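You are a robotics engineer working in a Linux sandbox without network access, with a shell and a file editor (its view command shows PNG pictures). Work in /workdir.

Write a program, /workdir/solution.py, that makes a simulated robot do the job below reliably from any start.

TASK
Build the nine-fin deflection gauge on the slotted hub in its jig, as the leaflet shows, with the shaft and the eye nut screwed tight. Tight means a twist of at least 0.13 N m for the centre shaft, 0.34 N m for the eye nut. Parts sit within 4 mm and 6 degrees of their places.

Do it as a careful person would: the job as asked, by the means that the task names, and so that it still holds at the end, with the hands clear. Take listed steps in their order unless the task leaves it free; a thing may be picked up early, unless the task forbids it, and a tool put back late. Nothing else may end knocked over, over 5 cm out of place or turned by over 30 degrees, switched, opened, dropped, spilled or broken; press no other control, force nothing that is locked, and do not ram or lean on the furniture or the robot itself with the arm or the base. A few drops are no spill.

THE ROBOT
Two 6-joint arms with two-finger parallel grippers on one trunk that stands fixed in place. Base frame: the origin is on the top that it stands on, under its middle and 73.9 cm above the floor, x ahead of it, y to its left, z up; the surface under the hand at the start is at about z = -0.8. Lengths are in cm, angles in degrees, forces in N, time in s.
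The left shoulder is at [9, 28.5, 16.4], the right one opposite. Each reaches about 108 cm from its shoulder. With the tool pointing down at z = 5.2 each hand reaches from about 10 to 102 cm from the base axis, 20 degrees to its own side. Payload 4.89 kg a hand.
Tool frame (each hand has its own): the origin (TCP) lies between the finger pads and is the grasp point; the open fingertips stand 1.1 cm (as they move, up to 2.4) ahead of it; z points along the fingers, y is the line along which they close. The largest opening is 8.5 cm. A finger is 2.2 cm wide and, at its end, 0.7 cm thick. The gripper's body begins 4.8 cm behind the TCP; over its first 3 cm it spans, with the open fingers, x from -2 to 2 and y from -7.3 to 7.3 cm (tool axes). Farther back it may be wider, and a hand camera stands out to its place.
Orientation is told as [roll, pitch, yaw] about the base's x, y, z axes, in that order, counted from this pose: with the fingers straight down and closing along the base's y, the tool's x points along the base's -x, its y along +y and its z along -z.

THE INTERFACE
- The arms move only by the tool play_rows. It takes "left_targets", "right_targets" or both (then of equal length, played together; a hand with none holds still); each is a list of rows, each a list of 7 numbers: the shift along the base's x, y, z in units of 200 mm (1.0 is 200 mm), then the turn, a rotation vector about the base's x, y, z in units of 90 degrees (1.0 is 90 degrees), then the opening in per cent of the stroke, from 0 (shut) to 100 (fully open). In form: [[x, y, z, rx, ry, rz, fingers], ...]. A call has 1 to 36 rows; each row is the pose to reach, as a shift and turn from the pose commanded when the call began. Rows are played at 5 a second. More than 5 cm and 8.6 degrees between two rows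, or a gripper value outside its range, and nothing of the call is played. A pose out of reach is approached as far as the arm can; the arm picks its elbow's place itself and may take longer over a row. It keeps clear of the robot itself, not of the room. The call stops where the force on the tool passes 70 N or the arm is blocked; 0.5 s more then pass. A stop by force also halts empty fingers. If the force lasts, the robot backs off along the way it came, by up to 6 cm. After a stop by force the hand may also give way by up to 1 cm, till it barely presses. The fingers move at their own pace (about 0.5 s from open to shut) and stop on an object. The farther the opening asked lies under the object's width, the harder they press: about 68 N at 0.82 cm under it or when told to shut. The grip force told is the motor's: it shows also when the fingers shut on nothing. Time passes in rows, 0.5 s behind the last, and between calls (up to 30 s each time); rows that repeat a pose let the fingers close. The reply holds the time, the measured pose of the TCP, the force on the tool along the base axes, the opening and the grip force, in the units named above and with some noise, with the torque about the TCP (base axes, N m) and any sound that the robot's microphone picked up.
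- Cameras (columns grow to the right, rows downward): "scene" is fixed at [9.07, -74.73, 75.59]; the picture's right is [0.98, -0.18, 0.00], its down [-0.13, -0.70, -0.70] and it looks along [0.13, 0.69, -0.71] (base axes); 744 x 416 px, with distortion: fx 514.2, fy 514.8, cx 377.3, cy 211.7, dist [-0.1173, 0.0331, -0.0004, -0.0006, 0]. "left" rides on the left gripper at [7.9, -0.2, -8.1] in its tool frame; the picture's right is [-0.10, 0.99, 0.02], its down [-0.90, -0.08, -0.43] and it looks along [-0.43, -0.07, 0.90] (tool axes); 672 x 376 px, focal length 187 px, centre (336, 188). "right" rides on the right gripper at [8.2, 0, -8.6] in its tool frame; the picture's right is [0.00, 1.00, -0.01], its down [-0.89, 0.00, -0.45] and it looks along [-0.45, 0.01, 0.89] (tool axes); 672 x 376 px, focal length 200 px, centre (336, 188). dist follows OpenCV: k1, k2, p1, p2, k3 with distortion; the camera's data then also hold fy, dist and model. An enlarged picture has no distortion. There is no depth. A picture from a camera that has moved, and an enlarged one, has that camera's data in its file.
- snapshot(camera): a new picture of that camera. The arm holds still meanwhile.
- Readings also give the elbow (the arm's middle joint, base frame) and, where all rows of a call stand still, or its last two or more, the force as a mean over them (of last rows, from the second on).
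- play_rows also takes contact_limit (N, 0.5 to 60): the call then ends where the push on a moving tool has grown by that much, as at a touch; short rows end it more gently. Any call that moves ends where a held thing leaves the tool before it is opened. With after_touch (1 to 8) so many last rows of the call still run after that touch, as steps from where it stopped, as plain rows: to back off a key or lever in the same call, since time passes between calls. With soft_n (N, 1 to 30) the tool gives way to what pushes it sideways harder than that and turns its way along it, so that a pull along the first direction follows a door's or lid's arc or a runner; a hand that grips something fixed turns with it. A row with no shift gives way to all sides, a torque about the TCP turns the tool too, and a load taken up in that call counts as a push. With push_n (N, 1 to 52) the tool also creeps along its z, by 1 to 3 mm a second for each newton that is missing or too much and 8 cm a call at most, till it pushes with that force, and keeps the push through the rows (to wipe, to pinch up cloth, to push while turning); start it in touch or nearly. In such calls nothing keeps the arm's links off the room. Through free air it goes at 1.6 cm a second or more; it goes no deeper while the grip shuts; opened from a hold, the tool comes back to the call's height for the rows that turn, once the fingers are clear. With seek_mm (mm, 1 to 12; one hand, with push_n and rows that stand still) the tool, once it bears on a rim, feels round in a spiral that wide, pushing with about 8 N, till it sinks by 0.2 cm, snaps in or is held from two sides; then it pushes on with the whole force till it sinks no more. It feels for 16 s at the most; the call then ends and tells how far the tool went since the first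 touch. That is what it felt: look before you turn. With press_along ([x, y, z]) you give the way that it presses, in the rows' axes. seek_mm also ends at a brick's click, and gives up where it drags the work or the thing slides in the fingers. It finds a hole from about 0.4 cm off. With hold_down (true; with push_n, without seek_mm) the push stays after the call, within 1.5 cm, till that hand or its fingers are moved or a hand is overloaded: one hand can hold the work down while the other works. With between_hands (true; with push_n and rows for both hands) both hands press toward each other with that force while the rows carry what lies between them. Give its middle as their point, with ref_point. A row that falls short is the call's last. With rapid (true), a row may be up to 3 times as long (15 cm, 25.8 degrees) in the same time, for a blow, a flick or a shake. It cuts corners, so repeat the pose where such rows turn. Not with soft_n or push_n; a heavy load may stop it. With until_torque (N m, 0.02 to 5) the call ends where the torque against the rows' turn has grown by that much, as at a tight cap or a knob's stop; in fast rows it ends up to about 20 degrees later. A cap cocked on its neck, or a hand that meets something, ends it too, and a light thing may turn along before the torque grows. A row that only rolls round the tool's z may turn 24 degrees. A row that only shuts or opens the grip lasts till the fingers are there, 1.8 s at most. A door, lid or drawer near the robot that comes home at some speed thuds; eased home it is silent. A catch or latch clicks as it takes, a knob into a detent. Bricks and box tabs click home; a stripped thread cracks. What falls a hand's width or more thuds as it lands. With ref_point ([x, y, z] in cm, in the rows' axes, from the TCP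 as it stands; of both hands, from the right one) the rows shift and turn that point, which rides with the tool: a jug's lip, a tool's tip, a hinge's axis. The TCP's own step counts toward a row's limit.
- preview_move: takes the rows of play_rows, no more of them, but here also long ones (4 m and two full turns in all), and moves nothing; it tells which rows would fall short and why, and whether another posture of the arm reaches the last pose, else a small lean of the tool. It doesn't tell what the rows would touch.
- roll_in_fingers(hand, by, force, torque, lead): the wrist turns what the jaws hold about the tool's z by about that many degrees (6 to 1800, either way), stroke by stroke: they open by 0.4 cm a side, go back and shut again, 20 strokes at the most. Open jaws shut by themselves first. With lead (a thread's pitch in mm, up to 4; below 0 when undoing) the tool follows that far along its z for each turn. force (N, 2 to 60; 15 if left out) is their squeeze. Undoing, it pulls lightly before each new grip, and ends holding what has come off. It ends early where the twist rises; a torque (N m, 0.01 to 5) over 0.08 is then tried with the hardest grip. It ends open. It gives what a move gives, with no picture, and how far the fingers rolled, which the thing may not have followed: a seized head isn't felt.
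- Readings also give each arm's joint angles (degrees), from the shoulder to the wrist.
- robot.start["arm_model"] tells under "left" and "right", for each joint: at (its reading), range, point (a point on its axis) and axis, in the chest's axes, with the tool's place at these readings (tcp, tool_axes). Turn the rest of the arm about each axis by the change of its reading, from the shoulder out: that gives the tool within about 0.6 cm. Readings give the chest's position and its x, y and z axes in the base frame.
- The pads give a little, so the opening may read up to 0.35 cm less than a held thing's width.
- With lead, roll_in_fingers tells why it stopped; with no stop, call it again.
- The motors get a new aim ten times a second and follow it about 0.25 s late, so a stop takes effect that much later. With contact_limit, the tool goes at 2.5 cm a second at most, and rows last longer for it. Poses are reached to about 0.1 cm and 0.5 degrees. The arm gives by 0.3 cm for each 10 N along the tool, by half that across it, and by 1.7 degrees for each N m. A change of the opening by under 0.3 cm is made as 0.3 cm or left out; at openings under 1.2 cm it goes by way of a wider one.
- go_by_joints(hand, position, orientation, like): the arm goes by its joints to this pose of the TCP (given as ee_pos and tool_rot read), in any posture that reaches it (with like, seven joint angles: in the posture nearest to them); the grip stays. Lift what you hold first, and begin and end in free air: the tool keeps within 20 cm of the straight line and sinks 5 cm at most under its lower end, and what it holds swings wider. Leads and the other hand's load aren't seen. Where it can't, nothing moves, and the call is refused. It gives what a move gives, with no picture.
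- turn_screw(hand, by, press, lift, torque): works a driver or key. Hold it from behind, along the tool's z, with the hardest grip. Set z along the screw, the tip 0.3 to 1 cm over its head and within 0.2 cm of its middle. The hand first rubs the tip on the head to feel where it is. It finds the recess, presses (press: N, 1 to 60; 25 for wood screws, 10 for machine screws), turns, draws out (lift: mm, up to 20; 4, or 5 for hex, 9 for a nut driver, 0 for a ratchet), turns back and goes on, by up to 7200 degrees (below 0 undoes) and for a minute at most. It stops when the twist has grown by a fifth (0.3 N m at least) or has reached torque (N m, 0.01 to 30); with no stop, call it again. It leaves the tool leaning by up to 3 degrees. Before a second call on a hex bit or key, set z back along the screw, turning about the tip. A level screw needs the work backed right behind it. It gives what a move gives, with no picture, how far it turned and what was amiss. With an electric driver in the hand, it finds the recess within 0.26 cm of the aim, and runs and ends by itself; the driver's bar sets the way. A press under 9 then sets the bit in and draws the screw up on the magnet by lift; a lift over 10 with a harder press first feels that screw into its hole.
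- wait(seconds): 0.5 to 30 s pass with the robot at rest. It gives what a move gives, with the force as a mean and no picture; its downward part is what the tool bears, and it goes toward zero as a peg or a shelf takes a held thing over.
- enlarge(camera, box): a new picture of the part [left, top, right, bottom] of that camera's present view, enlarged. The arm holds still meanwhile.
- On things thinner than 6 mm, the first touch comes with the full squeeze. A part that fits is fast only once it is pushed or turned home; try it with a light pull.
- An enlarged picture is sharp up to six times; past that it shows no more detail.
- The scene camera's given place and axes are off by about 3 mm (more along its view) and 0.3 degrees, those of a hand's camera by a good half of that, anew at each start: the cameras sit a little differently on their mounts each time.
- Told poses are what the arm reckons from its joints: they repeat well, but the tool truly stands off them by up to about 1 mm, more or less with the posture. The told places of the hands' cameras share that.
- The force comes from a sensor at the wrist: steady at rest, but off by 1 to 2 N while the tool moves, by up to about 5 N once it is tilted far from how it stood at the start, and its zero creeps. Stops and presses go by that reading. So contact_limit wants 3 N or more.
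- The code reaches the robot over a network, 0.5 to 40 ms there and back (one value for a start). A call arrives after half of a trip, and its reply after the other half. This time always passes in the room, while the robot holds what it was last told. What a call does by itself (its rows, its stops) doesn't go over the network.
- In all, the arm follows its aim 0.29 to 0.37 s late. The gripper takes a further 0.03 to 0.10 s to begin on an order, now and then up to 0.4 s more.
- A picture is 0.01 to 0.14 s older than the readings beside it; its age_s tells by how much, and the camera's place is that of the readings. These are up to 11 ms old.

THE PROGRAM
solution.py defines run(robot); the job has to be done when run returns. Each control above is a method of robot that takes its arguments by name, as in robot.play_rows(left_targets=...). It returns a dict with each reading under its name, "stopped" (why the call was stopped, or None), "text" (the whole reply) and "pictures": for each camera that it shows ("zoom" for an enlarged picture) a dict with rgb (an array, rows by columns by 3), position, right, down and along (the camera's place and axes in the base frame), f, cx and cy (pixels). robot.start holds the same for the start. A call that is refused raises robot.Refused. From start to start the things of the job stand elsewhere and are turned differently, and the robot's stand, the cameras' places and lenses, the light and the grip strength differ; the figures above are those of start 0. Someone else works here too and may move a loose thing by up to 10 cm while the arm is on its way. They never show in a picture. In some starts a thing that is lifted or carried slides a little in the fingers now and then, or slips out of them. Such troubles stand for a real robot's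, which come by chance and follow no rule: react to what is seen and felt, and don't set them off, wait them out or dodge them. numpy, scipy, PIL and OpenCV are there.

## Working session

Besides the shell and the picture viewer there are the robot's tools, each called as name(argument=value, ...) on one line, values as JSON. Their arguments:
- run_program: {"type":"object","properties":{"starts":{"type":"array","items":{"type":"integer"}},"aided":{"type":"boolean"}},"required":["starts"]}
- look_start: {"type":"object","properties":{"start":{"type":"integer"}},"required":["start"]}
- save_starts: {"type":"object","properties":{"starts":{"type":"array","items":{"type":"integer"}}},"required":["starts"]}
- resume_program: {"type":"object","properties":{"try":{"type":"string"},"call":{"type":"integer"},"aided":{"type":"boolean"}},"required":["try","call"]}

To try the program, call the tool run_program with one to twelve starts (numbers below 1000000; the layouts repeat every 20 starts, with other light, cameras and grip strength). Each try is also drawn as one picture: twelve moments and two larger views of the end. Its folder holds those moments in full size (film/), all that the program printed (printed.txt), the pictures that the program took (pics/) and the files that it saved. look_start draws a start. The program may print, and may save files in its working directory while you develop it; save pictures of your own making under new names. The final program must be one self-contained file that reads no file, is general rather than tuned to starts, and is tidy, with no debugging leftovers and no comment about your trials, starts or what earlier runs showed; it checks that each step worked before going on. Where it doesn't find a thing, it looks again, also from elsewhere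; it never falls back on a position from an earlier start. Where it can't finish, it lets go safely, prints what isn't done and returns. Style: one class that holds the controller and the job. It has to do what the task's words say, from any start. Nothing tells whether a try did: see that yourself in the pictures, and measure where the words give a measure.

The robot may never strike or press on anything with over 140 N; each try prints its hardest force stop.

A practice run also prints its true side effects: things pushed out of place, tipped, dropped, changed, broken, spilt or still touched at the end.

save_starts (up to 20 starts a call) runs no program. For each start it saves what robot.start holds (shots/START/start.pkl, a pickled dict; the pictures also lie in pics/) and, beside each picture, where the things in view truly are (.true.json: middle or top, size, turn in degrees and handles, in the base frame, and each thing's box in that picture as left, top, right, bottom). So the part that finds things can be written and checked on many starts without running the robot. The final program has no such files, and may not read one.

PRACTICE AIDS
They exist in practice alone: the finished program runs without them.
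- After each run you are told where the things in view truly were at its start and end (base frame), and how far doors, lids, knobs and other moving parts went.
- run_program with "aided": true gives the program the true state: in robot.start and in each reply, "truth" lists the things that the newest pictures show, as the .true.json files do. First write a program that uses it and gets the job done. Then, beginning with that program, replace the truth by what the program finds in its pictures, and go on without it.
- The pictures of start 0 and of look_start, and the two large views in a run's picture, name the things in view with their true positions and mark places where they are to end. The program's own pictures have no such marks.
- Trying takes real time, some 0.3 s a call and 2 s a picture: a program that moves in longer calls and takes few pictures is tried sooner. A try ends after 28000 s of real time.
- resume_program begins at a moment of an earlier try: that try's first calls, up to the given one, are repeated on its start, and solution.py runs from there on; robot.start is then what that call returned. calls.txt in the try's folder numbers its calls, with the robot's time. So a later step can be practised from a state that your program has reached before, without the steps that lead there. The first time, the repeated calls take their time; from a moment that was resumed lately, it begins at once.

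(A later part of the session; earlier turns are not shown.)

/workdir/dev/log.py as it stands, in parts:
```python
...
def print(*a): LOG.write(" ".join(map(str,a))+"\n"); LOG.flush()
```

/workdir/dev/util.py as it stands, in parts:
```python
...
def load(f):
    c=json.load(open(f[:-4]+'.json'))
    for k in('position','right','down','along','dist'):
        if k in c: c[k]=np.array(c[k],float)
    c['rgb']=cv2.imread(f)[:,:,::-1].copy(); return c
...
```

```bash
cd /workdir && pgrep -af mem; ps aux | head -30; sort -k3 -n tmp/mem.txt | grep Mem | tail -2; cat runs/012_start105/log.txt | cut -c1-230
```

```text
USER       PID %CPU %MEM    VSZ   RSS TTY      STAT START   TIME COMMAND
root         1  0.5  0.3  64748 12852 ?        S<Ll 06:51   0:22 /process_api --firecracker-init --addr 0.0.0.0:2024 --max-ws-buffer-size 32768 --block-local-connections --log-vsock-port 5002 --control-vsock-port 5001 --listen-vsock-port 2024 --tcp-readiness-only --auth-required
root         2  0.0  0.0      0     0 ?        S    06:51   0:00 [kthreadd]
root         3  0.0  0.0      0     0 ?        S    06:51   0:00 [pool_workqueue_release]
root         4  0.0  0.0      0     0 ?        I<   06:51   0:00 [kworker/R-rcu_gp]
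root         5  0.0  0.0      0     0 ?        I<   06:51   0:00 [kworker/R-sync_wq]
root         6  0.0  0.0      0     0 ?        I<   06:51   0:00 [kworker/R-kvfree_rcu_reclaim]
root         7  0.0  0.0      0     0 ?        I<   06:51   0:00 [kworker/R-slub_flushwq]
root         8  0.0  0.0      0     0 ?        I<   06:51   0:00 [kworker/R-netns]
root        10  0.0  0.0      0     0 ?        I<   06:51   0:00 [kworker/0:0H-kblockd]
root        13  0.0  0.0      0     0 ?        I<   06:51   0:00 [kworker/R-mm_percpu_wq]
root        14  0.0  0.0      0     0 ?        S    06:51   0:00 [ksoftirqd/0]
root        15  0.0  0.0      0     0 ?        I    06:51   0:00 [rcu_preempt]
root        16  0.0  0.0      0     0 ?        S    06:51   0:00 [rcu_exp_par_gp_kthread_worker/0]
root        17  0.0  0.0      0     0 ?        S    06:51   0:00 [rcu_exp_gp_kthread_worker]
root        18  0.0  0.0      0     0 ?        S    06:51   0:00 [migration/0]
root        19  0.0  0.0      0     0 ?        I<   06:51   0:00 [kworker/R-vmap_drain]
root        20  0.0  0.0      0     0 ?        I<   06:51   0:00 [kworker/R-vmap_drain_helpers]
root        21  0.0  0.0      0     0 ?        S    06:51   0:00 [cpuhp/0]
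root        22  0.0  0.0      0     0 ?        S    06:51   0:00 [cpuhp/1]
root        23  0.0  0.0      0     0 ?        S    06:51   0:00 [migration/1]
root        24  0.0  0.0      0     0 ?        S    06:51   0:00 [ksoftirqd/1]
root        26  0.0  0.0      0     0 ?        I<   06:51   0:00 [kworker/1:0H-kblockd]
root        27  0.0  0.0      0     0 ?        S    06:51   0:00 [kdevtmpfs]
root        28  0.0  0.0      0     0 ?        I<   06:51   0:00 [kworker/R-inet_frag_wq]
root        29  0.0  0.0      0     0 ?        I    06:51   0:00 [rcu_tasks_kthread]
root        30  0.0  0.0      0     0 ?        I    06:51   0:00 [rcu_tasks_rude_kthread]
root        31  0.0  0.0      0     0 ?        I<   06:51   0:00 [kworker/R-cgroup_pidlist_destroy]
root        32  0.0  0.0      0     0 ?        S    06:51   0:00 [kauditd]
root        33  0.0  0.0      0     0 ?        S<   06:51   0:00 [pr/ttyS0]
Mem:            3983         867        2607          13         739        3116
Mem:            3983         875        2754          13         582        3107
None 7.0 False ['right hand out of reach, approached as far as the arm can: row 5 (row 5: joint 1 at its end (1 is at the shoulder); short by 3.6 cm and 0.0 degrees)']
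None 7.9 False ['right hand out of reach, approached as far as the arm can: row 1 (row 1: joint 1 at its end (1 is at the shoulder); short by 4.2 cm and 0.0 degrees)']
None 8.8 [34.05, -60.61, 39.98] [0.4, -0.3, 0.0] [0.0, -0.3, 0.3] [0.03, -0.01, 0.01] 8.53 0.1 False ['right hand out of reach, approached as far as the arm can: row 1 (row 1: joint 1 at its end (1 is at the shoulder); short by 3.
None 10.0 False ['right hand out of reach, approached as far as the arm can: row 1 (row 1: joint 1 at its end (1 is at the shoulder); short by 3.2 cm and 0.0 degrees)']
None 10.9 [34.26, -60.38, 39.99] [0.7, 0.1, 0.0] [0.2, -0.1, 0.6] [0.0, 0.01, 0.01] 8.53 0.0 False ['right hand out of reach, approached as far as the arm can: row 1 (row 1: joint 1 at its end (1 is at the shoulder); short by 3.8 
None 12.0 False ['right hand out of reach, approached as far as the arm can: row 1 (row 1: joint 1 at its end (1 is at the shoulder); short by 2.6 cm and 0.0 degrees)']
None 12.9 [34.37, -60.25, 39.98] [1.1, -0.3, 0.0] [0.0, 0.3, 0.6] [-0.03, -0.02, 0.01] 8.53 0.1 False ['right hand out of reach, approached as far as the arm can: row 1 (row 1: joint 1 at its end (1 is at the shoulder); short by 3
None 14.1 False ['right hand out of reach, approached as far as the arm can: row 1 (row 1: joint 1 at its end (1 is at the shoulder); short by 3.7 cm and 0.0 degrees)']
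None 15.0 [34.34, -60.15, 39.97] [1.8, -0.2, 0.0] [0.0, -0.5, 0.6] [0.08, 0.0, 0.01] 8.53 0.0 False ['right hand out of reach, approached as far as the arm can: row 1 (row 1: joint 1 at its end (1 is at the shoulder); short by 3.8
None 16.1 False ['right hand out of reach, approached as far as the arm can: row 1 (row 1: joint 1 at its end (1 is at the shoulder); short by 4.4 cm and 0.0 degrees)']
None 17.1 [34.33, -59.99, 39.95] [1.8, -0.2, 0.0] [0.1, 0.1, 0.5] [0.0, 0.02, 0.01] 8.53 0.0 False ['right hand out of reach, approached as far as the arm can: row 1 (row 1: joint 1 at its end (1 is at the shoulder); short by 3.7 
None 18.2 False ['right hand out of reach, approached as far as the arm can: row 1 (row 1: joint 1 at its end (1 is at the shoulder); short by 4.1 cm and 0.0 degrees)']
None 19.1 [34.19, -59.79, 40.04] [2.2, -0.6, 0.0] [0.3, -0.2, -0.1] [0.03, 0.04, 0.02] 8.53 0.0 False ['right hand out of reach, approached as far as the arm can: row 1 (row 1: joint 1 at its end (1 is at the shoulder); short by 3
None 20.2 False ['right hand out of reach, approached as far as the arm can: row 1 (row 1: joint 1 at its end (1 is at the shoulder); short by 4.2 cm and 1.0 degrees)']
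None 105.0 False ['right hand out of reach, approached as far as the arm can: row 1 (row 1: joint 1 at its end (1 is at the shoulder); short by 3.5 cm and 6.0 degrees)']
None 105.9 [34.28, -59.73, 39.91] [2.5, -0.2, -0.5] [-0.1, 0.0, 0.3] [0.0, -0.01, 0.01] 8.53 0.0 False ['right hand out of reach, approached as far as the arm can: row 1 (row 1: joint 1 at its end (1 is at the shoulder); short by 
None 106.9 False ['right hand out of reach, approached as far as the arm can: row 1 (row 1: joint 1 at its end (1 is at the shoulder); short by 3.5 cm and 1.0 degrees)']
None 107.8 [34.31, -59.52, 39.81] [2.9, -0.5, -0.5] [0.0, -0.1, 0.5] [0.02, 0.01, 0.02] 8.53 0.0 False ['right hand out of reach, approached as far as the arm can: row 1 (row 1: joint 1 at its end (1 is at the shoulder); short by 
None 108.8 False ['right hand out of reach, approached as far as the arm can: row 1 (row 1: joint 1 at its end (1 is at the shoulder); short by 3.5 cm and 5.0 degrees)']
None 109.8 [34.31, -59.38, 39.7] [3.2, -0.8, 0.0] [-0.4, 0.2, 0.2] [-0.02, -0.05, 0.0] 8.53 0.1 False ['right hand out of reach, approached as far as the arm can: row 1 (row 1: joint 1 at its end (1 is at the shoulder); short by 3
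None 110.8 False ['right hand out of reach, approached as far as the arm can: row 1 (row 1: joint 1 at its end (1 is at the shoulder); short by 2.3 cm and 7.0 degrees)']
None 111.7 False ['right hand out of reach, approached as far as the arm can: row 1 (row 1: joint 1 at its end (1 is at the shoulder); short by 2.7 cm and 7.0 degrees)']
None 112.6 [34.09, -59.23, 39.59] [3.5, -0.6, 1.8] [-0.1, 0.0, 0.3] [0.02, -0.02, 0.01] 8.53 0.1 False ['right hand out of reach, approached as far as the arm can: row 1 (row 1: joint 1 at its end (1 is at the shoulder); short by 
None 113.6 False ['right hand out of reach, approached as far as the arm can: row 1 (row 1: joint 1 at its end (1 is at the shoulder); short by 3.1 cm and 7.0 degrees)']
None 114.6 [34.21, -59.07, 39.57] [3.8, -0.9, 2.9] [0.2, -0.8, 0.3] [0.13, 0.03, 0.0] 8.53 0.0 False ['right hand out of reach, approached as far as the arm can: row 1 (row 1: joint 1 at its end (1 is at the shoulder); short by 3.
None 115.5 False ['right hand out of reach, approached as far as the arm can: row 1 (row 1: joint 1 at its end (1 is at the shoulder); short by 2.7 cm and 6.0 degrees)']
None 116.5 [34.32, -59.0, 39.58] [4.2, -0.5, 3.3] [-0.1, 0.0, 0.3] [0.0, -0.01, 0.01] 8.53 0.0 False ['right hand out of reach, approached as far as the arm can: row 1 (row 1: joint 1 at its end (1 is at the shoulder); short by 3.
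None 117.5 False ['right hand out of reach, approached as far as the arm can: row 1 (row 1: joint 1 at its end (1 is at the shoulder); short by 3.6 cm and 4.0 degrees)']
None 118.4 [34.39, -58.87, 39.51] [4.5, -0.9, 3.3] [-0.3, -0.1, 0.0] [0.02, -0.04, 0.0] 8.53 0.1 False ['right hand out of reach, approached as far as the arm can: row 1 (row 1: joint 1 at its end (1 is at the shoulder); short by 
None 119.4 False ['right hand out of reach, approached as far as the arm can: row 1 (row 1: joint 1 at its end (1 is at the shoulder); short by 3.3 cm and 4.0 degrees)']
None 120.4 [34.39, -58.77, 39.48] [4.9, -0.5, 2.8] [-0.2, -0.5, -0.2] [0.07, -0.03, 0.0] 8.53 0.1 False ['right hand out of reach, approached as far as the arm can: row 1 (row 1: joint 1 at its end (1 is at the shoulder); short by
None 121.4 False ['right hand out of reach, approached as far as the arm can: row 1 (row 1: joint 1 at its end (1 is at the shoulder); short by 4.4 cm and 3.0 degrees)']
None 122.3 [34.16, -58.55, 39.36] [5.2, -0.9, 2.8] [0.3, -0.3, 0.3] [0.04, 0.05, 0.0] 8.53 0.1 False ['right hand out of reach, approached as far as the arm can: row 1 (row 1: joint 1 at its end (1 is at the shoulder); short by 3.
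None 123.4 False ['right hand out of reach, approached as far as the arm can: row 1 (row 1: joint 1 at its end (1 is at the shoulder); short by 3.3 cm and 8.0 degrees)']
None 124.3 [33.97, -58.4, 39.26] [5.2, -0.9, 4.4] [0.1, -0.4, 0.2] [0.09, 0.02, 0.01] 8.53 0.1 False ['right hand out of reach, approached as far as the arm can: row 1 (row 1: joint 1 at its end (1 is at the shoulder); short by 2.
None 125.2 [33.71, -58.3, 39.19] [5.6, -1.2, 5.3] [0.4, -0.1, 0.4] [0.02, 0.07, 0.02] 8.53 0.0 False ['right hand out of reach, approached as far as the arm can: row 1 (row 1: joint 1 at its end (1 is at the shoulder); short by 2.
None 126.3 False ['right hand out of reach, approached as far as the arm can: row 1 (row 1: joint 1 at its end (1 is at the shoulder); short by 3.0 cm and 3.0 degrees)']
None 127.2 [33.95, -58.23, 38.95] [6.0, -0.9, 4.8] [-0.2, 0.2, 0.4] [-0.04, -0.01, 0.01] 8.53 0.1 False ['right hand out of reach, approached as far as the arm can: row 1 (row 1: joint 1 at its end (1 is at the shoulder); short by
None 128.3 False ['right hand out of reach, approached as far as the arm can: row 1 (row 1: joint 1 at its end (1 is at the shoulder); short by 1.5 cm and 7.0 degrees)']
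None 129.2 [34.16, -58.13, 38.75] [6.3, -1.3, 6.8] [0.2, 0.2, 0.5] [-0.03, 0.03, 0.01] 8.53 0.1 False ['right hand out of reach, approached as far as the arm can: row 1 (row 1: joint 1 at its end (1 is at the shoulder); short by 1
None 130.2 [34.3, -58.14, 38.64] [6.3, -1.3, 7.9] [-0.1, -0.1, 0.3] [0.0, -0.01, 0.01] 8.53 0.1 False ['right hand out of reach, approached as far as the arm can: row 1 (row 1: joint 1 at its end (1 is at the shoulder); short by 1
None 131.2 False ['right hand out of reach, approached as far as the arm can: row 1 (row 1: joint 1 at its end (1 is at the shoulder); short by 4.4 cm and 3.0 degrees)']
None 132.2 [34.18, -57.95, 38.57] [6.3, -1.3, 7.8] [-0.1, -0.2, 0.1] [0.05, -0.01, 0.01] 8.53 0.1 False ['right hand out of reach, approached as far as the arm can: row 1 (row 1: joint 1 at its end (1 is at the shoulder); short by
None 133.2 False ['right hand out of reach, approached as far as the arm can: row 1 (row 1: joint 1 at its end (1 is at the shoulder); short by 3.0 cm and 8.0 degrees)']
None 134.2 [34.03, -57.83, 38.47] [6.6, -1.6, 9.3] [0.3, -0.3, -0.1] [0.08, 0.05, 0.01] 8.53 0.0 False ['right hand out of reach, approached as far as the arm can: row 1 (row 1: joint 1 at its end (1 is at the shoulder); short by 
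None 135.1 [33.86, -57.69, 38.38] [6.9, -2.0, 10.3] [-0.2, 0.4, 0.2] [-0.05, -0.02, 0.0] 8.53 0.1 False ['right hand out of reach, approached as far as the arm can: row 1 (row 1: joint 1 at its end (1 is at the shoulder); short by
None 136.2 False ['right hand out of reach, approached as far as the arm can: row 1 (row 1: joint 1 at its end (1 is at the shoulder); short by 3.8 cm and 2.0 degrees)']
None 137.1 [33.96, -57.63, 38.35] [6.9, -2.0, 10.3] [-0.1, 0.0, 0.4] [0.02, -0.01, 0.0] 8.53 0.1 False ['right hand out of reach, approached as far as the arm can: row 1 (row 1: joint 1 at its end (1 is at the shoulder); short by 
FIN right 0 23.0 [24.4, -43.5, 7.2]
None 138.0 False ['right hand out of reach, approached as far as the arm can: row 1 (row 1: joint 1 at its end (1 is at the shoulder); short by 3.7 cm and 3.0 degrees)']
None 139.0 [33.62, -57.48, 38.07] [7.3, -1.7, 10.3] [0.2, -0.1, 0.7] [0.02, 0.04, 0.01] 8.53 0.1 False ['right hand out of reach, approached as far as the arm can: row 1 (row 1: joint 1 at its end (1 is at the shoulder); short by 
None 139.9 [33.44, -57.41, 37.88] [7.3, -1.7, 10.8] [0.0, 0.1, 0.6] [0.01, 0.0, 0.01] 8.53 0.1 False ['right hand out of reach, approached as far as the arm can: row 1 (row 1: joint 1 at its end (1 is at the shoulder); short by 3.
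None 141.6 [33.36, -57.31, 37.66] [7.6, -2.1, 10.8] [0.1, -0.3, 0.5] [0.05, 0.03, 0.02] 2.55 0.1 False ['right hand out of reach, approached as far as the arm can: row 1 (row 1: joint 1 at its end (1 is at the shoulder); short by 
None 142.6 [33.12, -57.26, 37.26] [7.6, -2.1, 11.3] [0.2, 0.2, 0.4] [-0.01, 0.04, 0.01] 2.55 0.0 False ['right hand out of reach, approached as far as the arm can: row 1 (row 1: joint 1 at its end (1 is at the shoulder); short by 
    shut 143.7 gauge fin [ 6.95 11.13 31.56] [24.4, -43.5, 7.2] yaw -153.0 tilt 0 w 0.0 70.8
    up 145.1 gauge fin [ 7.05 10.73 34.57] [24.4, -43.5, 7.2] yaw -153.0 tilt 0 w 0.0 70.7
None 146.1 [33.04, -57.12, 40.17] [7.6, -2.1, 11.3] [-0.3, 0.2, 0.7] [-0.02, -0.02, -0.01] 0.0 71.0 False ['right hand out of reach, approached as far as the arm can: row 1 (row 1: joint 1 at its end (1 is at the shoulder); short 
    high 146.1 gauge fin [ 7.01 10.59 34.44] [24.4, -43.5, 7.2] yaw -153.0 tilt 0 w 0.0 71.0
None 147.0 False ['right hand out of reach, approached as far as the arm can: row 1 (row 1: joint 1 at its end (1 is at the shoulder); short by 1.7 cm and 7.0 degrees)']
None 147.9 False ['right hand out of reach, approached as far as the arm can: row 1 (row 1: joint 1 at its end (1 is at the shoulder); short by 2.6 cm and 7.0 degrees)']
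    there 147.9 gauge fin [ 6.85 10.42 34.45] [24.4, -43.5, 7.2] yaw -153.0 tilt 0 w 0.0 70.3
None 148.9 [33.01, -57.0, 40.05] [7.9, -2.5, 12.3] [0.0, 0.1, 0.5] [0.0, 0.02, 0.0] 0.0 71.2 False ['right hand out of reach, approached as far as the arm can: row 1 (row 1: joint 1 at its end (1 is at the shoulder); short by 2.4 
None 149.8 [33.01, -56.84, 39.95] [8.3, -2.2, 11.8] [0.0, -0.1, 0.3] [0.03, 0.01, -0.01] 0.0 70.9 False ['right hand out of reach, approached as far as the arm can: row 1 (row 1: joint 1 at its end (1 is at the shoulder); short by
< truncated lines 96-157 >
...s far as the arm can: row 1 (row 1: joint 1 at its end (1 is at the shoulder); short by
    shut 209.1 gauge fin [ 8.5  -0.09 46.52] [24.4, -43.5, 7.2] yaw -153.0 tilt 0 w 0.0 70.6
    up 210.4 gauge fin [ 8.75 -0.82 49.34] [24.4, -43.5, 7.2] yaw -153.0 tilt 0 w 0.0 70.5
None 211.4 [31.27, -53.61, 55.49] [14.7, -5.6, 15.2] [0.2, 0.3, 0.7] [-0.04, 0.05, 0.0] 0.0 70.3 False ['right hand out of reach, approached as far as the arm can: row 1 (row 1: joint 1 at its end (1 is at the shoulder); short by 
    high 211.4 gauge fin [ 8.67 -0.92 49.04] [24.4, -43.5, 7.2] yaw -153.0 tilt 0 w 0.0 70.3
None 212.4 False ['right hand out of reach, approached as far as the arm can: row 1 (row 1: joint 1 at its end (1 is at the shoulder); short by 2.5 cm and 5.0 degrees)']
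    there 212.4 gauge fin [ 8.58 -1.25 48.94] [24.4, -43.5, 7.2] yaw -153.0 tilt 0 w 0.0 70.9
None 213.3 [31.32, -53.54, 55.25] [15.0, -5.4, 14.4] [0.2, 0.1, 0.4] [0.0, 0.05, 0.01] 0.0 71.0 False ['right hand out of reach, approached as far as the arm can: row 1 (row 1: joint 1 at its end (1 is at the shoulder); short by 3
None 214.2 [31.25, -53.47, 55.06] [15.0, -5.4, 14.4] [-0.2, 0.2, 0.4] [-0.01, 0.0, -0.01] 0.0 70.9 False ['right hand out of reach, approached as far as the arm can: row 1 (row 1: joint 1 at its end (1 is at the shoulder); short b
    over 214.2 gauge fin [ 8.64 -1.26 48.59] [24.4, -43.5, 7.2] yaw -153.0 tilt 0 w 0.0 70.9
None 215.4 [31.24, -53.34, 54.93] [15.0, -5.4, 14.4] [0.0, 0.4, 0.4] [-0.04, 0.02, 0.0] 0.0 70.6 False ['right hand out of reach, approached as far as the arm can: row 2 (row 2: joint 1 at its end (1 is at the shoulder); short by 
None 216.6 [31.18, -53.28, 54.73] [15.7, -5.5, 14.3] [0.4, 0.3, 0.3] [-0.03, 0.08, 0.02] 0.0 70.0 False ['right hand out of reach, approached as far as the arm can: row 2 (row 2: joint 1 at its end (1 is at the shoulder); short by
None 217.7 [31.1, -53.22, 54.52] [15.7, -5.5, 14.3] [-0.4, 0.4, 0.2] [-0.02, -0.05, -0.01] 0.0 70.5 False ['right hand out of reach, approached as far as the arm can: row 2 (row 2: joint 1 at its end (1 is at the shoulder); short 
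None 218.9 [31.08, -53.08, 54.34] [15.9, -5.8, 13.9] [-0.1, 0.6, 0.4] [-0.06, 0.0, 0.0] 0.0 70.7 False ['right hand out of reach, approached as far as the arm can: row 2 (row 2: joint 1 at its end (1 is at the shoulder); short by 
None 220.0 [31.02, -53.04, 54.19] [15.9, -5.8, 13.9] [-0.1, 0.7, 0.3] [-0.08, 0.01, -0.01] 0.0 70.9 False ['right hand out of reach, approached as far as the arm can: row 2 (row 2: joint 1 at its end (1 is at the shoulder); short 
None 221.1 [31.01, -52.93, 53.98] [16.3, -5.8, 13.9] [-0.2, 0.4, 0.4] [-0.04, -0.01, 0.0] 0.0 70.8 False ['right hand out of reach, approached as far as the arm can: row 2 (row 2: joint 1 at its end (1 is at the shoulder); short b
   short 38.06 [-0.2, 0.4, 0.4]
    in 221.1 gauge fin [ 8.86 -2.63 47.28] [24.4, -43.5, 7.2] yaw -153.0 tilt 0 w 0.0 70.8
FIN left 0 -97.0 [37.8, -35.0, 7.2]
None 224.8 False ['right hand out of reach, approached as far as the arm can: row 1 (row 1: joint 1 at its end (1 is at the shoulder); short by 4.2 cm and 4.0 degrees)']
None 225.7 [30.99, -52.85, 58.79] [16.3, -5.8, 13.9] [-0.2, 0.4, 0.2] [-0.03, 0.0, -0.02] 1.29 0.0 False ['right hand out of reach, approached as far as the arm can: row 1 (row 1: joint 1 at its end (1 is at the shoulder); short b
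    shut 240.1 gauge fin [0.19 0.01 5.29] [37.8, -35.0, 7.2] yaw -4.0 tilt 0 w 0.48 86.5
    up 241.5 gauge fin [0.19 0.01 5.26] [37.8, -35.0, 10.2] yaw -4.0 tilt 0 w 0.48 85.9
None 243.3 [37.58, -34.79, 31.09] [0.2, 0.1, 176.2] [0.4, -0.2, -0.6] [0.03, 0.05, 0.0] 0.48 85.5 False ['left hand out of reach, approached as far as the arm can: row 5 (row 5: joint 3 at its end (1 is at the shoulder); short by 
    high 243.3 gauge fin [ 0.11 -0.02  5.29] [37.7, -34.8, 25.8] yaw -4.0 tilt 0 w 0.48 85.5
None 250.0 True ['heard: thud', 'stopped in row 6 (left hand): the held thing left the tool; the commanded pose is now the measured one']
    there 250.0 gauge fin [-4.63 -9.8  26.99] [38.6, -23.5, 7.2] yaw -4.0 tilt 0 w 0.0 63.3
    over 253.7 gauge fin [ 10.88 -12.07  10.93] [38.6, -23.5, 7.2] yaw -4.0 tilt 0 w 0.0 62.7
   short -0.47 [-0.1, -0.2, 0.8]
    in 256.2 gauge fin [ 10.94 -11.98   8.21] [38.6, -23.5, 7.2] yaw -4.0 tilt 0 w 0.0 63.2
FIN right 0 -57.0 [19.2, -33.2, 7.2]
None 267.2 False ['right hand out of reach, approached as far as the arm can: row 1 (row 1: joint 1 at its end (1 is at the shoulder); short by 4.3 cm and 3.0 degrees)']
None 268.1 [30.84, -52.86, 58.4] [16.3, -5.9, 13.9] [-0.5, 0.3, 0.6] [-0.03, -0.04, -0.02] 8.53 0.1 False ['right hand out of reach, approached as far as the arm can: row 1 (row 1: joint 1 at its end (1 is at the shoulder); short 
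None 269.1 [30.7, -52.74, 58.11] [16.3, -5.8, 13.8] [0.1, 0.4, 0.5] [-0.03, 0.03, 0.0] 8.53 0.1 False ['right hand out of reach, approached as far as the arm can: row 1 (row 1: joint 1 at its end (1 is at the shoulder); short by 3
None 270.1 [30.58, -52.75, 57.76] [16.3, -5.9, 14.2] [0.1, 0.8, 0.5] [-0.08, 0.04, 0.01] 2.65 0.1 False ['right hand out of reach, approached as far as the arm can: row 1 (row 1: joint 1 at its end (1 is at the shoulder); short by
None 271.1 [30.42, -52.68, 57.35] [16.3, -5.9, 14.2] [-0.1, 0.5, 0.2] [-0.05, -0.01, -0.01] 2.65 0.1 False ['right hand out of reach, approached as far as the arm can: row 1 (row 1: joint 1 at its end (1 is at the shoulder); short
    shut 272.4 gauge fin [ 9.06 -4.17 50.35] [24.4, -43.5, 7.2] yaw -153.0 tilt 0 w 0.0 65.0
    up 273.7 gauge fin [ 9.23 -5.   53.23] [24.4, -43.5, 7.2] yaw -153.0 tilt 0 w 0.0 65.5
None 274.7 [30.32, -52.63, 60.1] [16.6, -6.1, 14.2] [-0.4, 0.6, 0.1] [-0.04, -0.03, -0.03] 0.0 65.6 False ['right hand out of reach, approached as far as the arm can: row 1 (row 1: joint 1 at its end (1 is at the shoulder); short 
    high 274.7 gauge fin [ 9.1  -5.05 53.  ] [24.4, -43.5, 7.2] yaw -153.0 tilt 0 w 0.0 65.6
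None 275.7 False ['right hand out of reach, approached as far as the arm can: row 1 (row 1: joint 1 at its end (1 is at the shoulder); short by 2.6 cm and 7.0 degrees)']
    there 275.7 gauge fin [ 9.07 -5.   52.77] [24.4, -43.5, 7.2] yaw -153.0 tilt 0 w 0.0 65.6
None 276.6 [30.4, -52.56, 59.79] [16.6, -6.1, 15.2] [-0.4, 0.9, 0.5] [-0.12, -0.04, -0.03] 0.0 65.5 False ['right hand out of reach, approached as far as the arm can: row 1 (row 1: joint 1 at its end (1 is at the shoulder); short 
None 277.6 [30.34, -52.5, 59.57] [16.9, -6.6, 15.7] [-0.3, 0.9, 0.3] [-0.11, -0.03, -0.02] 0.0 65.5 False ['right hand out of reach, approached as far as the arm can: row 1 (row 1: joint 1 at its end (1 is at the shoulder); short 
    over 277.6 gauge fin [ 9.28 -5.19 52.4 ] [24.4, -43.5, 7.2] yaw -153.0 tilt 0 w 0.0 65.5
None 278.8 [30.37, -52.41, 59.37] [16.9, -6.5, 15.7] [-0.5, 0.1, 0.2] [0.01, -0.06, -0.03] 0.0 65.9 False ['right hand out of reach, approached as far as the arm can: row 2 (row 2: joint 1 at its end (1 is at the shoulder); short 
None 279.9 [30.28, -52.31, 59.14] [17.4, -6.7, 15.6] [-0.7, 0.5, 0.3] [-0.05, -0.08, -0.04] 0.0 65.3 False ['right hand out of reach, approached as far as the arm can: row 2 (row 2: joint 1 at its end (1 is at the shoulder); short
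None 281.1 [30.32, -52.25, 58.84] [17.4, -6.7, 15.6] [-0.5, 0.4, 0.2] [-0.04, -0.05, -0.02] 0.0 65.4 False ['right hand out of reach, approached as far as the arm can: row 2 (row 2: joint 1 at its end (1 is at the shoulder); short
None 282.2 [30.31, -52.12, 58.63] [17.4, -6.7, 15.6] [-0.2, 0.3, 0.4] [-0.02, 0.0, 0.0] 0.0 64.9 False ['right hand out of reach, approached as far as the arm can: row 2 (row 2: joint 1 at its end (1 is at the shoulder); short by 
None 283.3 [30.22, -52.04, 58.37] [18.0, -6.8, 15.6] [-0.3, 0.7, 0.4] [-0.08, -0.02, -0.02] 0.0 65.8 False ['right hand out of reach, approached as far as the arm can: row 2 (row 2: joint 1 at its end (1 is at the shoulder); short
None 284.5 [30.2, -51.94, 58.11] [18.0, -6.8, 15.6] [0.1, 0.3, 0.2] [-0.02, 0.02, 0.0] 0.0 65.1 False ['right hand out of reach, approached as far as the arm can: row 2 (row 2: joint 1 at its end (1 is at the shoulder); short by 0
   short 42.19 [0.1, 0.3, 0.2]
    in 284.5 gauge fin [ 9.32 -6.29 50.7 ] [24.4, -43.5, 7.2] yaw -153.0 tilt 0 w 0.0 65.1
FIN left 0 -137.0 [38.0, -31.2, 7.2]
None 288.1 False ['right hand out of reach, approached as far as the arm can: row 1 (row 1: joint 1 at its end (1 is at the shoulder); short by 3.8 cm and 4.0 degrees)']
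None 289.0 [30.23, -51.93, 62.77] [18.0, -6.8, 15.6] [-0.2, 0.6, 0.2] [-0.06, -0.01, -0.03] 1.29 0.1 False ['right hand out of reach, approached as far as the arm can: row 1 (row 1: joint 1 at its end (1 is at the shoulder); short
    shut 303.6 gauge fin [0.23 0.07 5.22] [38.0, -31.3, 7.2] yaw -4.0 tilt 0 w 0.48 85.9
    up 304.9 gauge fin [0.23 0.05 5.14] [38.0, -31.3, 10.2] yaw -4.0 tilt 0 w 0.48 85.6
    high 306.7 gauge fin [0.22 0.06 5.8 ] [38.0, -31.3, 29.3] yaw -4.0 tilt 0 w 0.48 85.7
    there 313.8 gauge fin [ 0.28 -0.01  5.8 ] [25.4, -10.1, 29.3] yaw -137.0 tilt 0 w 0.48 85.8
    over 316.9 gauge fin [0.26 0.01 5.85] [25.3, -10.1, 12.3] yaw -137.0 tilt 0 w 0.48 85.5
STOP left stopped in row 9 (left hand): the force on the tool changed by as much as was asked; the commanded pose now lies on the row's line, as far along as the tool got [25.56 -9.99 16.48]
   short 0.56 [0.2, 0.5, 1.1]
    in 319.3 gauge fin [ 0.27 -0.04  5.78] [25.4, -10.2, 10.7] yaw -137.0 tilt 0 w 0.48 85.9
FIN left 0 -177.0 [38.3, -27.4, 7.2]
    shut 338.2 gauge fin [ 0.17 -0.    5.21] [38.3, -27.4, 7.2] yaw -4.0 tilt 0 w 0.48 86.0
    up 339.5 gauge fin [0.15 0.03 5.16] [38.3, -27.4, 10.2] yaw -4.0 tilt 0 w 0.48 85.9
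    high 341.3 gauge fin [0.2  0.02 5.14] [38.3, -27.4, 30.0] yaw -4.0 tilt 0 w 0.48 85.6
    there 347.4 gauge fin [ 0.15 -0.01  5.79] [24.3, -7.5, 29.3] yaw -177.0 tilt 0 w 0.48 85.6
    over 350.5 gauge fin [0.2  0.01 5.77] [24.2, -7.4, 12.4] yaw -177.0 tilt 0 w 0.48 85.8
STOP left stopped in row 9 (left hand): the force on the tool changed by as much as was asked; the commanded pose now lies on the row's line, as far along as the tool got [24.45 -7.46 16.43]
   short 0.51 [0.3, 0.4, 1.5]
    in 352.9 gauge fin [ 0.12 -0.04  5.73] [24.3, -7.5, 10.7] yaw -177.0 tilt 0 w 0.48 85.7
FIN right 0 143.0 [38.6, -23.5, 7.2]
None 363.6 False ['right hand out of reach, approached as far as the arm can: row 1 (row 1: joint 1 at its end (1 is at the shoulder); short by 1.9 cm and 8.0 degrees)']
None 364.5 [30.28, -51.98, 62.46] [18.2, -7.3, 16.9] [-0.6, 0.3, 0.5] [-0.04, -0.06, -0.03] 8.53 0.1 False ['right hand out of reach, approached as far as the arm can: row 1 (row 1: joint 1 at its end (1 is at the shoulder); short
None 365.5 [30.33, -51.91, 62.25] [18.2, -7.3, 17.9] [-0.3, 0.6, 0.5] [-0.07, -0.02, -0.01] 8.53 0.0 False ['right hand out of reach, approached as far as the arm can: row 1 (row 1: joint 1 at its end (1 is at the shoulder); short
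None 367.2 [30.31, -51.91, 61.95] [18.5, -7.8, 18.8] [-0.3, 0.5, 0.4] [-0.06, -0.02, -0.01] 2.58 0.1 False ['right hand out of reach, approached as far as the arm can: row 1 (row 1: joint 1 at its end (1 is at the shoulder); short
None 368.2 [30.39, -51.82, 61.65] [18.5, -7.8, 19.8] [-0.6, -0.1, 0.1] [0.05, -0.07, -0.03] 2.58 0.0 False ['right hand out of reach, approached as far as the arm can: row 1 (row 1: joint 1 at its end (1 is at the shoulder); short
    shut 369.3 gauge fin [10.18 -7.65 53.92] [24.4, -43.5, 7.2] yaw -153.0 tilt 0 w 0.0 66.5
    up 370.9 gauge fin [10.48 -8.62 56.69] [24.4, -43.5, 7.2] yaw -153.0 tilt 0 w 0.0 66.1
None 371.9 [30.43, -51.72, 64.5] [18.5, -7.8, 19.8] [-0.6, 0.0, 0.0] [0.02, -0.08, -0.04] 0.0 66.6 False ['right hand out of reach, approached as far as the arm can: row 1 (row 1: joint 1 at its end (1 is at the shoulder); short b
    high 371.9 gauge fin [10.64 -8.62 56.57] [24.4, -43.5, 7.2] yaw -153.0 tilt 0 w 0.0 66.6
None 372.8 False ['right hand out of reach, approached as far as the arm can: row 1 (row 1: joint 1 at its end (1 is at the shoulder); short by 2.6 cm and 4.0 degrees)']
    there 372.8 gauge fin [10.6  -8.57 56.38] [24.4, -43.5, 7.2] yaw -153.0 tilt 0 w 0.0 66.3
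None 373.7 [30.4, -51.71, 64.21] [18.5, -7.8, 19.3] [-0.4, 0.3, 0.3] [-0.04, -0.04, -0.02] 0.0 66.5 False ['right hand out of reach, approached as far as the arm can: row 1 (row 1: joint 1 at its end (1 is at the shoulder); short 
None 374.7 [30.39, -51.57, 63.99] [18.5, -7.8, 19.3] [-0.6, 0.4, 0.0] [-0.01, -0.05, -0.03] 0.0 66.1 False ['right hand out of reach, approached as far as the arm can: row 1 (row 1: joint 1 at its end (1 is at the shoulder); short
    over 374.7 gauge fin [10.67 -8.62 56.02] [24.4, -43.5, 7.2] yaw -153.0 tilt 0 w 0.0 66.1
None 375.9 [30.33, -51.5, 63.77] [19.2, -8.0, 19.2] [-0.4, 0.3, 0.2] [-0.02, -0.04, -0.01] 0.0 66.0 False ['right hand out of reach, approached as far as the arm can: row 2 (row 2: joint 1 at its end (1 is at the shoulder); short 
None 377.0 [30.26, -51.46, 63.51] [19.2, -8.0, 19.2] [0.4, 0.2, 0.6] [-0.02, 0.07, 0.03] 0.0 66.1 False ['right hand out of reach, approached as far as the arm can: row 2 (row 2: joint 1 at its end (1 is at the shoulder); short by
None 378.1 [30.25, -51.3, 63.29] [19.2, -8.0, 19.2] [-0.5, 0.1, 0.9] [-0.02, -0.04, -0.02] 0.0 65.8 False ['right hand out of reach, approached as far as the arm can: row 2 (row 2: joint 1 at its end (1 is at the shoulder); short 
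None 379.3 [30.15, -51.27, 63.08] [19.5, -8.4, 19.2] [-0.2, 0.1, 0.4] [-0.02, -0.01, 0.0] 0.0 66.8 False ['right hand out of reach, approached as far as the arm can: row 2 (row 2: joint 1 at its end (1 is at the shoulder); short b
None 380.4 [30.17, -51.17, 62.83] [19.5, -8.4, 19.2] [-0.7, 0.6, 0.2] [-0.06, -0.09, -0.03] 0.0 66.4 False ['right hand out of reach, approached as far as the arm can: row 2 (row 2: joint 1 at its end (1 is at the shoulder); short
None 381.6 [30.1, -51.12, 62.61] [19.9, -8.1, 19.1] [-0.5, 0.0, 0.4] [0.02, -0.06, -0.02] 0.0 66.1 False ['right hand out of reach, approached as far as the arm can: row 2 (row 2: joint 1 at its end (1 is at the shoulder); short b
None 382.7 [30.02, -50.92, 62.31] [20.2, -8.6, 19.1] [-0.5, 0.0, 0.2] [0.03, -0.05, -0.01] 0.0 66.7 False ['right hand out of reach, approached as far as the arm can: row 2 (row 2: joint 1 at its end (1 is at the shoulder); short 
   short 46.39 [-0.5, 0.0, 0.2]
    in 382.7 gauge fin [ 11.09 -10.36  53.79] [24.4, -43.5, 7.2] yaw -153.0 tilt 0 w 0.0 66.7
None 385.4 [30.03, -50.93, 65.89] [20.2, -8.6, 19.1] [-0.8, 0.2, -0.1] [0.0, -0.09, -0.06] 1.29 0.0 False ["right hand out of reach, approached as far as the arm can: row 4 (row 4: the arm would meet the robot's body; short by 1.4
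[([37.5, -38.8, 7.2], -4.0, 0), ([15.7, -12.2, 0.0], -96.0, 90), ([25.4, -10.1, 10.7], -137.0, 0), ([24.3, -7.5, 10.7], -177.0, 0), ([38.6, -23.6, 7.2], -4.0, 0), ([19.2, -33.2, 7.2], -153.0, 0), ([21.0, -36.7, 7.2], -153.0, 0), (
```

```bash
cd /workdir && cat > tmp/slips.py <<'E'
import re,sys,glob
for f in sorted(glob.glob(sys.argv[1]+'/log.txt')):
    cur=[];out=[]
    for l in open(f):
        if l.startswith('FIN'): cur=[l.strip()]; out.append(cur)
        m=re.match(r'\s+(shut|up|high|there|over|in) (\S+) gauge fin \[(.*?)\].*tilt (\S+) w (\S+) (\S+)',l)
        if m and cur: cur.append((m[1],[float(x) for x in m[3].split()],m[4],m[5],m[6]))
    print(f,len(out),out[0][1][-1])
    for c in out:
        import numpy as np
        a=np.array([x[1] for x in c[1:]])
        if np.abs(a-a[0]).max()>.2: print('  ',c[0]); [print('      ',x) for x in c[1:]]
E
python3 tmp/slips.py 'runs/012_start10[0-46-9]'
```

```text
runs/012_start100/log.txt 9 78.7
   FIN left 0 -10.0 [28.7, -17.6, 6.9]
       ('shut', [0.24, -0.06, 5.51], '0', '0.47', '78.7')
       ('up', [0.22, -0.01, 5.52], '0', '0.47', '79.3')
       ('high', [0.2, 0.02, 5.43], '0', '0.47', '78.8')
       ('there', [0.19, -0.02, 5.88], '0', '0.47', '78.9')
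       ('over', [0.14, -0.03, 5.87], '0', '0.47', '78.4')
       ('in', [0.16, -0.06, 5.85], '0', '0.47', '78.6')
   FIN right 0 70.0 [27.4, -14.0, 6.9]
       ('shut', [0.22, 0.01, 5.53], '0', '0.47', '78.7')
       ('up', [0.2, 0.02, 5.49], '0', '0.47', '78.9')
       ('high', [0.2, -0.01, 5.45], '0', '0.47', '79.3')
       ('there', [0.17, 0.05, 5.88], '0', '0.47', '78.7')
       ('over', [0.14, 0.0, 5.98], '0', '0.47', '78.7')
       ('in', [0.17, 0.07, 5.93], '0', '0.47', '78.6')
   FIN left 0 -90.0 [30.4, 1.2, 6.9]
       ('shut', [0.21, -0.0, 5.53], '0', '0.47', '78.7')
       ('up', [0.18, -0.01, 5.53], '0', '0.47', '78.7')
       ('high', [0.16, 0.07, 5.46], '0', '0.47', '78.8')
       ('there', [0.13, -0.0, 5.55], '0', '0.47', '79.2')
       ('over', [0.17, 0.02, 6.02], '0', '0.47', '79.1')
       ('in', [0.13, -0.03, 5.97], '0', '0.47', '78.8')
   FIN left 0 -130.0 [28.7, 4.7, 6.9]
       ('shut', [0.19, 0.01, 5.5], '0', '0.47', '78.7')
       ('up', [0.22, 0.03, 7.68], '0', '0.47', '79.2')
       ('high', [0.29, -0.01, 7.6], '0', '0.47', '78.9')
       ('there', [0.23, 0.04, 7.63], '1', '0.47', '78.8')
       ('over', [0.16, 0.0, 7.7], '0', '0.47', '78.9')
       ('in', [0.18, 0.09, 7.66], '0', '0.47', '78.6')
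runs/012_start101/log.txt 9 81.0
runs/012_start102/log.txt 9 56.4
   FIN right 0 69.0 [44.4, -16.4, 7.2]
       ('shut', [0.21, 0.01, 5.62], '0', '0.52', '56.4')
       ('up', [0.19, -0.01, 5.71], '0', '0.52', '56.4')
       ('high', [0.18, -0.02, 5.65], '0', '0.52', '56.2')
       ('there', [0.24, 0.04, 5.94], '0', '0.52', '56.3')
       ('over', [0.16, 0.03, 5.92], '0', '0.52', '56.0')
       ('in', [0.21, -0.03, 5.99], '0', '0.52', '56.3')
   FIN left 0 149.0 [38.4, 36.1, 7.2]
       ('shut', [0.2, -0.03, 5.58], '0', '0.52', '57.1')
       ('up', [0.23, -0.03, 5.63], '0', '0.52', '56.0')
       ('high', [0.23, -0.05, 5.89], '0', '0.52', '56.7')
       ('there', [0.23, 0.01, 5.83], '0', '0.52', '56.0')
       ('over', [0.25, -0.04, 5.85], '0', '0.52', '55.9')
       ('in', [0.22, -0.04, 5.93], '0', '0.52', '56.0')
runs/012_start103/log.txt 9 51.5
   FIN left 0 -56.0 [44.1, 19.4, 7.7]
       ('shut', [0.22, 0.07, 5.71], '0', '0.51', '51.7')
       ('up', [0.23, 0.05, 7.69], '0', '0.51', '51.7')
       ('high', [0.23, -0.03, 7.72], '0', '0.51', '51.8')
       ('there', [0.04, -0.05, 7.65], '1', '0.51', '51.8')
       ('over', [0.14, 0.01, 7.67], '1', '0.51', '51.6')
       ('in', [0.13, -0.02, 7.71], '1', '0.51', '51.7')
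   FIN left 0 -96.0 [47.0, 22.6, 7.7]
       ('shut', [0.2, 0.03, 5.73], '0', '0.51', '51.8')
       ('up', [0.18, 0.02, 5.72], '0', '0.51', '51.8')
       ('high', [0.1, 0.08, 21.96], '0', '0.0', '42.6')
       ('there', [-0.78, -3.28, 26.21], '0', '0.0', '42.0')
       ('over', [-0.87, -3.14, 8.14], '0', '0.0', '42.0')
       ('in', [-0.89, -3.26, 5.38], '0', '0.0', '41.8')
runs/012_start104/log.txt 9 69.6
runs/012_start106/log.txt 9 66.1
   FIN right 0 10.0 [37.8, -28.5, 6.5]
       ('shut', [0.19, -0.03, 5.17], '0', '0.49', '66.1')
       ('up', [0.18, -0.01, 5.19], '0', '0.49', '65.5')
       ('high', [0.18, -0.02, 5.2], '0', '0.49', '66.2')
       ('there', [0.23, 0.1, 5.44], '0', '0.49', '65.9')
       ('over', [0.24, 0.03, 5.35], '0', '0.49', '65.8')
       ('in', [0.25, 0.05, 5.44], '0', '0.49', '66.0')
   FIN left 0 50.0 [50.5, 14.7, 6.5]
       ('shut', [0.11, -0.04, 5.23], '0', '0.49', '65.6')
       ('up', [0.15, 0.04, 5.22], '0', '0.49', '65.9')
       ('high', [0.19, 0.04, 5.24], '0', '0.49', '65.8')
       ('there', [0.16, -0.01, 5.78], '0', '0.49', '66.1')
       ('over', [0.17, -0.05, 5.78], '0', '0.49', '66.0')
       ('in', [0.19, 0.02, 5.79], '0', '0.49', '65.9')
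   FIN left 0 -190.0 [55.2, 20.7, 6.5]
       ('shut', [0.11, 0.01, 5.23], '0', '0.49', '65.9')
       ('up', [0.12, 0.0, 5.26], '0', '0.49', '65.9')
       ('high', [0.07, 0.05, 5.24], '0', '0.49', '65.7')
       ('there', [0.13, 0.03, 5.66], '0', '0.49', '66.1')
       ('over', [0.08, -0.04, 5.64], '0', '0.49', '65.9')
       ('in', [0.05, -0.03, 5.73], '0', '0.49', '66.3')
runs/012_start107/log.txt 9 28.9
runs/012_start108/log.txt 9 27.8
runs/012_start109/log.txt 9 79.1
   FIN right 0 -48.0 [20.1, 31.4, 6.6]
       ('shut', [0.12, -0.17, 11.05], '0', '0.0', '66.4')
       ('up', [0.17, -0.11, 14.04], '0', '0.0', '66.3')
       ('high', [0.21, -0.08, 23.3], '0', '0.0', '66.7')
       ('there', [-0.67, 2.51, 24.9], '0', '0.0', '65.5')
       ('over', [-0.77, -2.69, 7.68], '0', '0.0', '66.4')
       ('in', [-0.75, 2.7, 4.86], '0', '0.0', '66.2')
```

```bash
cd /workdir && ls runs/012_start105 runs/012_start105/film; head -12 runs/012_start105/calls.txt | cut -c1-300; python3 - <<'E'
import pickle,glob
for n in list(range(21))+[23,43,1003]:
    s=pickle.load(open(f'shots/{n}/start.pkl','rb'))
    print(n,s['left_ee_pos'],s['left_joint angles'],s['right_ee_pos'],s['right_joint angles'])
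print(s.keys()); 
for j in s['arm_model']['right']['joints'] if 'joints' in s['arm_model']['right'] else [s['arm_model']['right']]: print(j)
E
```

```text
runs/012_start105:
calls.txt
film
film.png
log.txt
pics
printed.txt
solution.py
truth.json
views.pkl

runs/012_start105/film:
00_0s.png
01_21s.png
02_45s.png
03_64s.png
04_91s.png
05_115s.png
06_143s.png
07_178s.png
08_222s.png
09_264s.png
10_328s.png
11_385s.png
1 0.9 s play_rows
2 1.9 s play_rows
3 5.2 s play_rows
4 7.0 s play_rows
5 7.9 s play_rows
6 8.8 s play_rows
7 8.9 s snapshot
8 8.9 s enlarge
9 9.0 s enlarge
10 10.0 s play_rows
11 10.9 s play_rows
12 10.9 s snapshot
0 [42.74, 36.41, 35.32] [-12.6, -19.9, 0.0, 105.3, 85.4, 89.9, -12.5] [47.28, -3.8, 30.17] [29.0, 7.6, 0.0, 88.5, 96.2, 90.0, 28.9]
1 [53.23, 17.71, 38.45] [12.6, 3.2, 0.0, 81.3, 84.5, 90.0, 12.6] [58.56, -31.72, 28.1] [-3.5, 4.3, 0.0, 95.1, 99.4, 89.9, -3.6]
2 [47.97, 36.66, 27.4] [-11.2, -11.6, 0.0, 111.0, 99.4, 90.0, -11.3] [55.64, -7.27, 29.28] [22.1, 13.7, 0.0, 82.5, 96.2, 89.9, 22.1]
3 [65.16, 45.74, 28.11] [-16.7, 12.2, 0.0, 86.1, 98.3, 90.0, -16.7] [54.49, -13.44, 32.29] [16.7, 7.5, 0.0, 85.6, 93.0, 90.0, 16.7]
4 [54.62, 33.81, 37.34] [-6.2, -2.2, 0.0, 88.3, 86.0, 90.0, -6.3] [51.44, -22.33, 36.92] [7.8, -1.9, 0.0, 88.6, 86.6, 90.0, 7.7]
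5 [38.79, -1.69, 38.1] [38.9, 5.3, 0.0, 79.4, 84.7, 90.0, 38.9] [22.48, -31.65, 35.74] [-11.1, -48.6, 0.0, 115.4, 66.9, 90.1, -11.5]
6 [67.13, 38.22, 29.94] [-9.2, 14.6, 0.0, 80.4, 95.0, 89.8, -9.1] [52.82, -19.14, 37.79] [11.2, 1.7, 0.0, 83.8, 85.6, 90.0, 11.1]
7 [51.31, 22.69, 31.23] [7.3, -2.3, 0.0, 97.3, 95.0, 89.9, 7.3] [46.46, -9.93, 36.27] [23.4, 0.8, 0.0, 86.9, 87.9, 90.0, 23.3]
8 [51.51, 22.27, 37.87] [7.8, -1.7, 0.0, 87.1, 85.3, 90.0, 7.8] [54.19, -14.67, 36.46] [15.6, 6.2, 0.0, 80.9, 87.2, 90.0, 15.6]
9 [30.34, 36.52, 32.29] [-19.7, -40.1, 0.0, 118.9, 78.8, 90.0, -19.7] [38.82, 0.82, 35.51] [38.1, 4.1, 0.0, 84.5, 88.7, 90.0, 38.1]
10 [50.8, 23.81, 34.81] [6.0, -3.7, 0.0, 93.4, 89.7, 90.0, 6.0] [54.82, -12.25, 28.1] [17.8, 9.2, 0.0, 89.7, 98.9, 90.0, 17.9]
11 [59.8, 23.78, 34.86] [5.0, 8.0, 0.0, 81.1, 89.2, 89.9, 4.9] [53.54, -16.79, 34.04] [13.5, 3.9, 0.0, 86.9, 90.9, 90.0, 13.6]
12 [58.27, 24.6, 32.88] [4.4, 5.8, 0.0, 86.5, 92.4, 90.0, 4.4] [58.06, -30.71, 29.78] [-2.4, 3.5, 0.0, 93.6, 97.1, 90.0, -2.4]
13 [51.36, 37.5, 31.08] [-11.4, -7.4, 0.0, 102.2, 94.8, 90.0, -11.4] [54.24, -14.24, 30.57] [16.0, 6.7, 0.0, 88.9, 95.7, 90.0, 15.9]
14 [48.9, 43.56, 32.1] [-20.3, -11.4, 0.0, 104.0, 92.6, 90.0, -20.3] [55.22, -9.78, 29.9] [20.0, 11.2, 0.0, 84.6, 95.9, 89.9, 20.0]
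15 [56.07, -2.79, 33.86] [30.3, 23.1, 0.0, 63.1, 86.3, 90.0, 30.3] [25.15, -29.48, 34.05] [-2.9, -43.3, 0.0, 117.1, 73.8, 89.8, -3.1]
16 [54.46, 13.36, 32.1] [16.8, 7.5, 0.0, 85.7, 93.2, 89.9, 16.8] [46.29, -31.67, 31.31] [-4.4, -13.3, 0.0, 106.6, 93.3, 90.0, -4.4]
17 [52.59, 19.67, 36.65] [10.6, 1.0, 0.0, 86.1, 87.0, 90.0, 10.6] [55.78, -25.1, 31.87] [4.0, 2.3, 0.0, 91.8, 94.1, 90.0, 4.0]
18 [52.22, 20.53, 35.59] [9.7, -0.1, 0.0, 88.8, 88.7, 90.0, 9.7] [56.78, -23.75, 28.08] [5.4, 4.9, 0.0, 94.6, 99.5, 90.0, 5.4]
19 [58.18, 34.45, 28.89] [-6.5, 2.9, 0.0, 95.5, 98.5, 90.0, -6.6] [54.71, -12.46, 30.4] [17.6, 8.6, 0.0, 87.0, 95.6, 90.0, 17.7]
20 [40.59, 38.75, 35.66] [-17.3, -23.4, 0.0, 106.8, 83.5, 90.1, -17.2] [47.4, -3.03, 30.05] [29.6, 8.5, 0.0, 87.6, 96.1, 90.0, 29.6]
23 [54.05, 30.36, 38.24] [-2.1, -2.0, 0.0, 86.8, 84.8, 90.0, -2.1] [54.16, -14.73, 33.35] [15.5, 6.1, 0.0, 85.5, 91.7, 90.0, 15.6]
43 [47.87, 29.27, 38.1] [-0.9, -10.0, 0.0, 94.0, 84.1, 90.0, -1.0] [45.96, -11.91, 37.78] [21.4, -1.2, 0.0, 86.7, 85.6, 90.0, 21.5]
1003 [61.6, 37.17, 34.78] [-9.0, 6.7, 0.0, 82.8, 89.4, 90.0, -9.0] [55.2, -10.08, 29.8] [19.8, 11.0, 0.0, 85.0, 96.0, 90.0, 19.8]
dict_keys(['stopped', 'text', 't', 'left_ee_pos', 'left_tool_rot', 'left_contact_force', 'left_torque', 'left_grip_width', 'left_grasp_force', 'left_joint angles', 'left_elbow', 'right_ee_pos', 'right_tool_rot', 'right_contact_force', 'right_torque', 'right_grip_width', 'right_grasp_force', 'right_joint angles', 'right_elbow', 'chest position', 'chest axes', 'pictures', 'arm_model'])
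{'at': [19.75, 11.0, 0.0, 85.04, 96.04, 89.97, 19.76], 'range': [[-170.0, 170.0], [-95.0, 112.0], [0.0, 0.0], [2.0, 164.0], [-66.0, 273.0], [-170.0, 170.0], [-175.0, 175.0]], 'point': [[6.0, -42.0, 0.0], [1.34, -29.01, 0.0], [1.34, -29.01, 0.0], [13.39, -38.6, 41.72], [50.08, -25.43, 37.6], [45.79, -13.47, 37.6], [55.2, -10.09, 27.6]], 'axis': [[0.0, 0.0, 1.0], [-0.338, 0.9412, 0.0], [0.0, 0.0, 0.0], [-0.338, 0.9412, 0.0], [0.338, -0.9412, 0.0], [-0.9412, -0.338, -0.0001], [-0.0001, 0.0006, -1.0]], 'slides': [False, False, False, False, False, False, False], 'tcp': [55.2, -10.08, 13.4], 'tool_axes': [[-1.0, 0.0002, 0.0001], [0.0002, 1.0, 0.0006], [-0.0001, 0.0006, -1.0]]}
```

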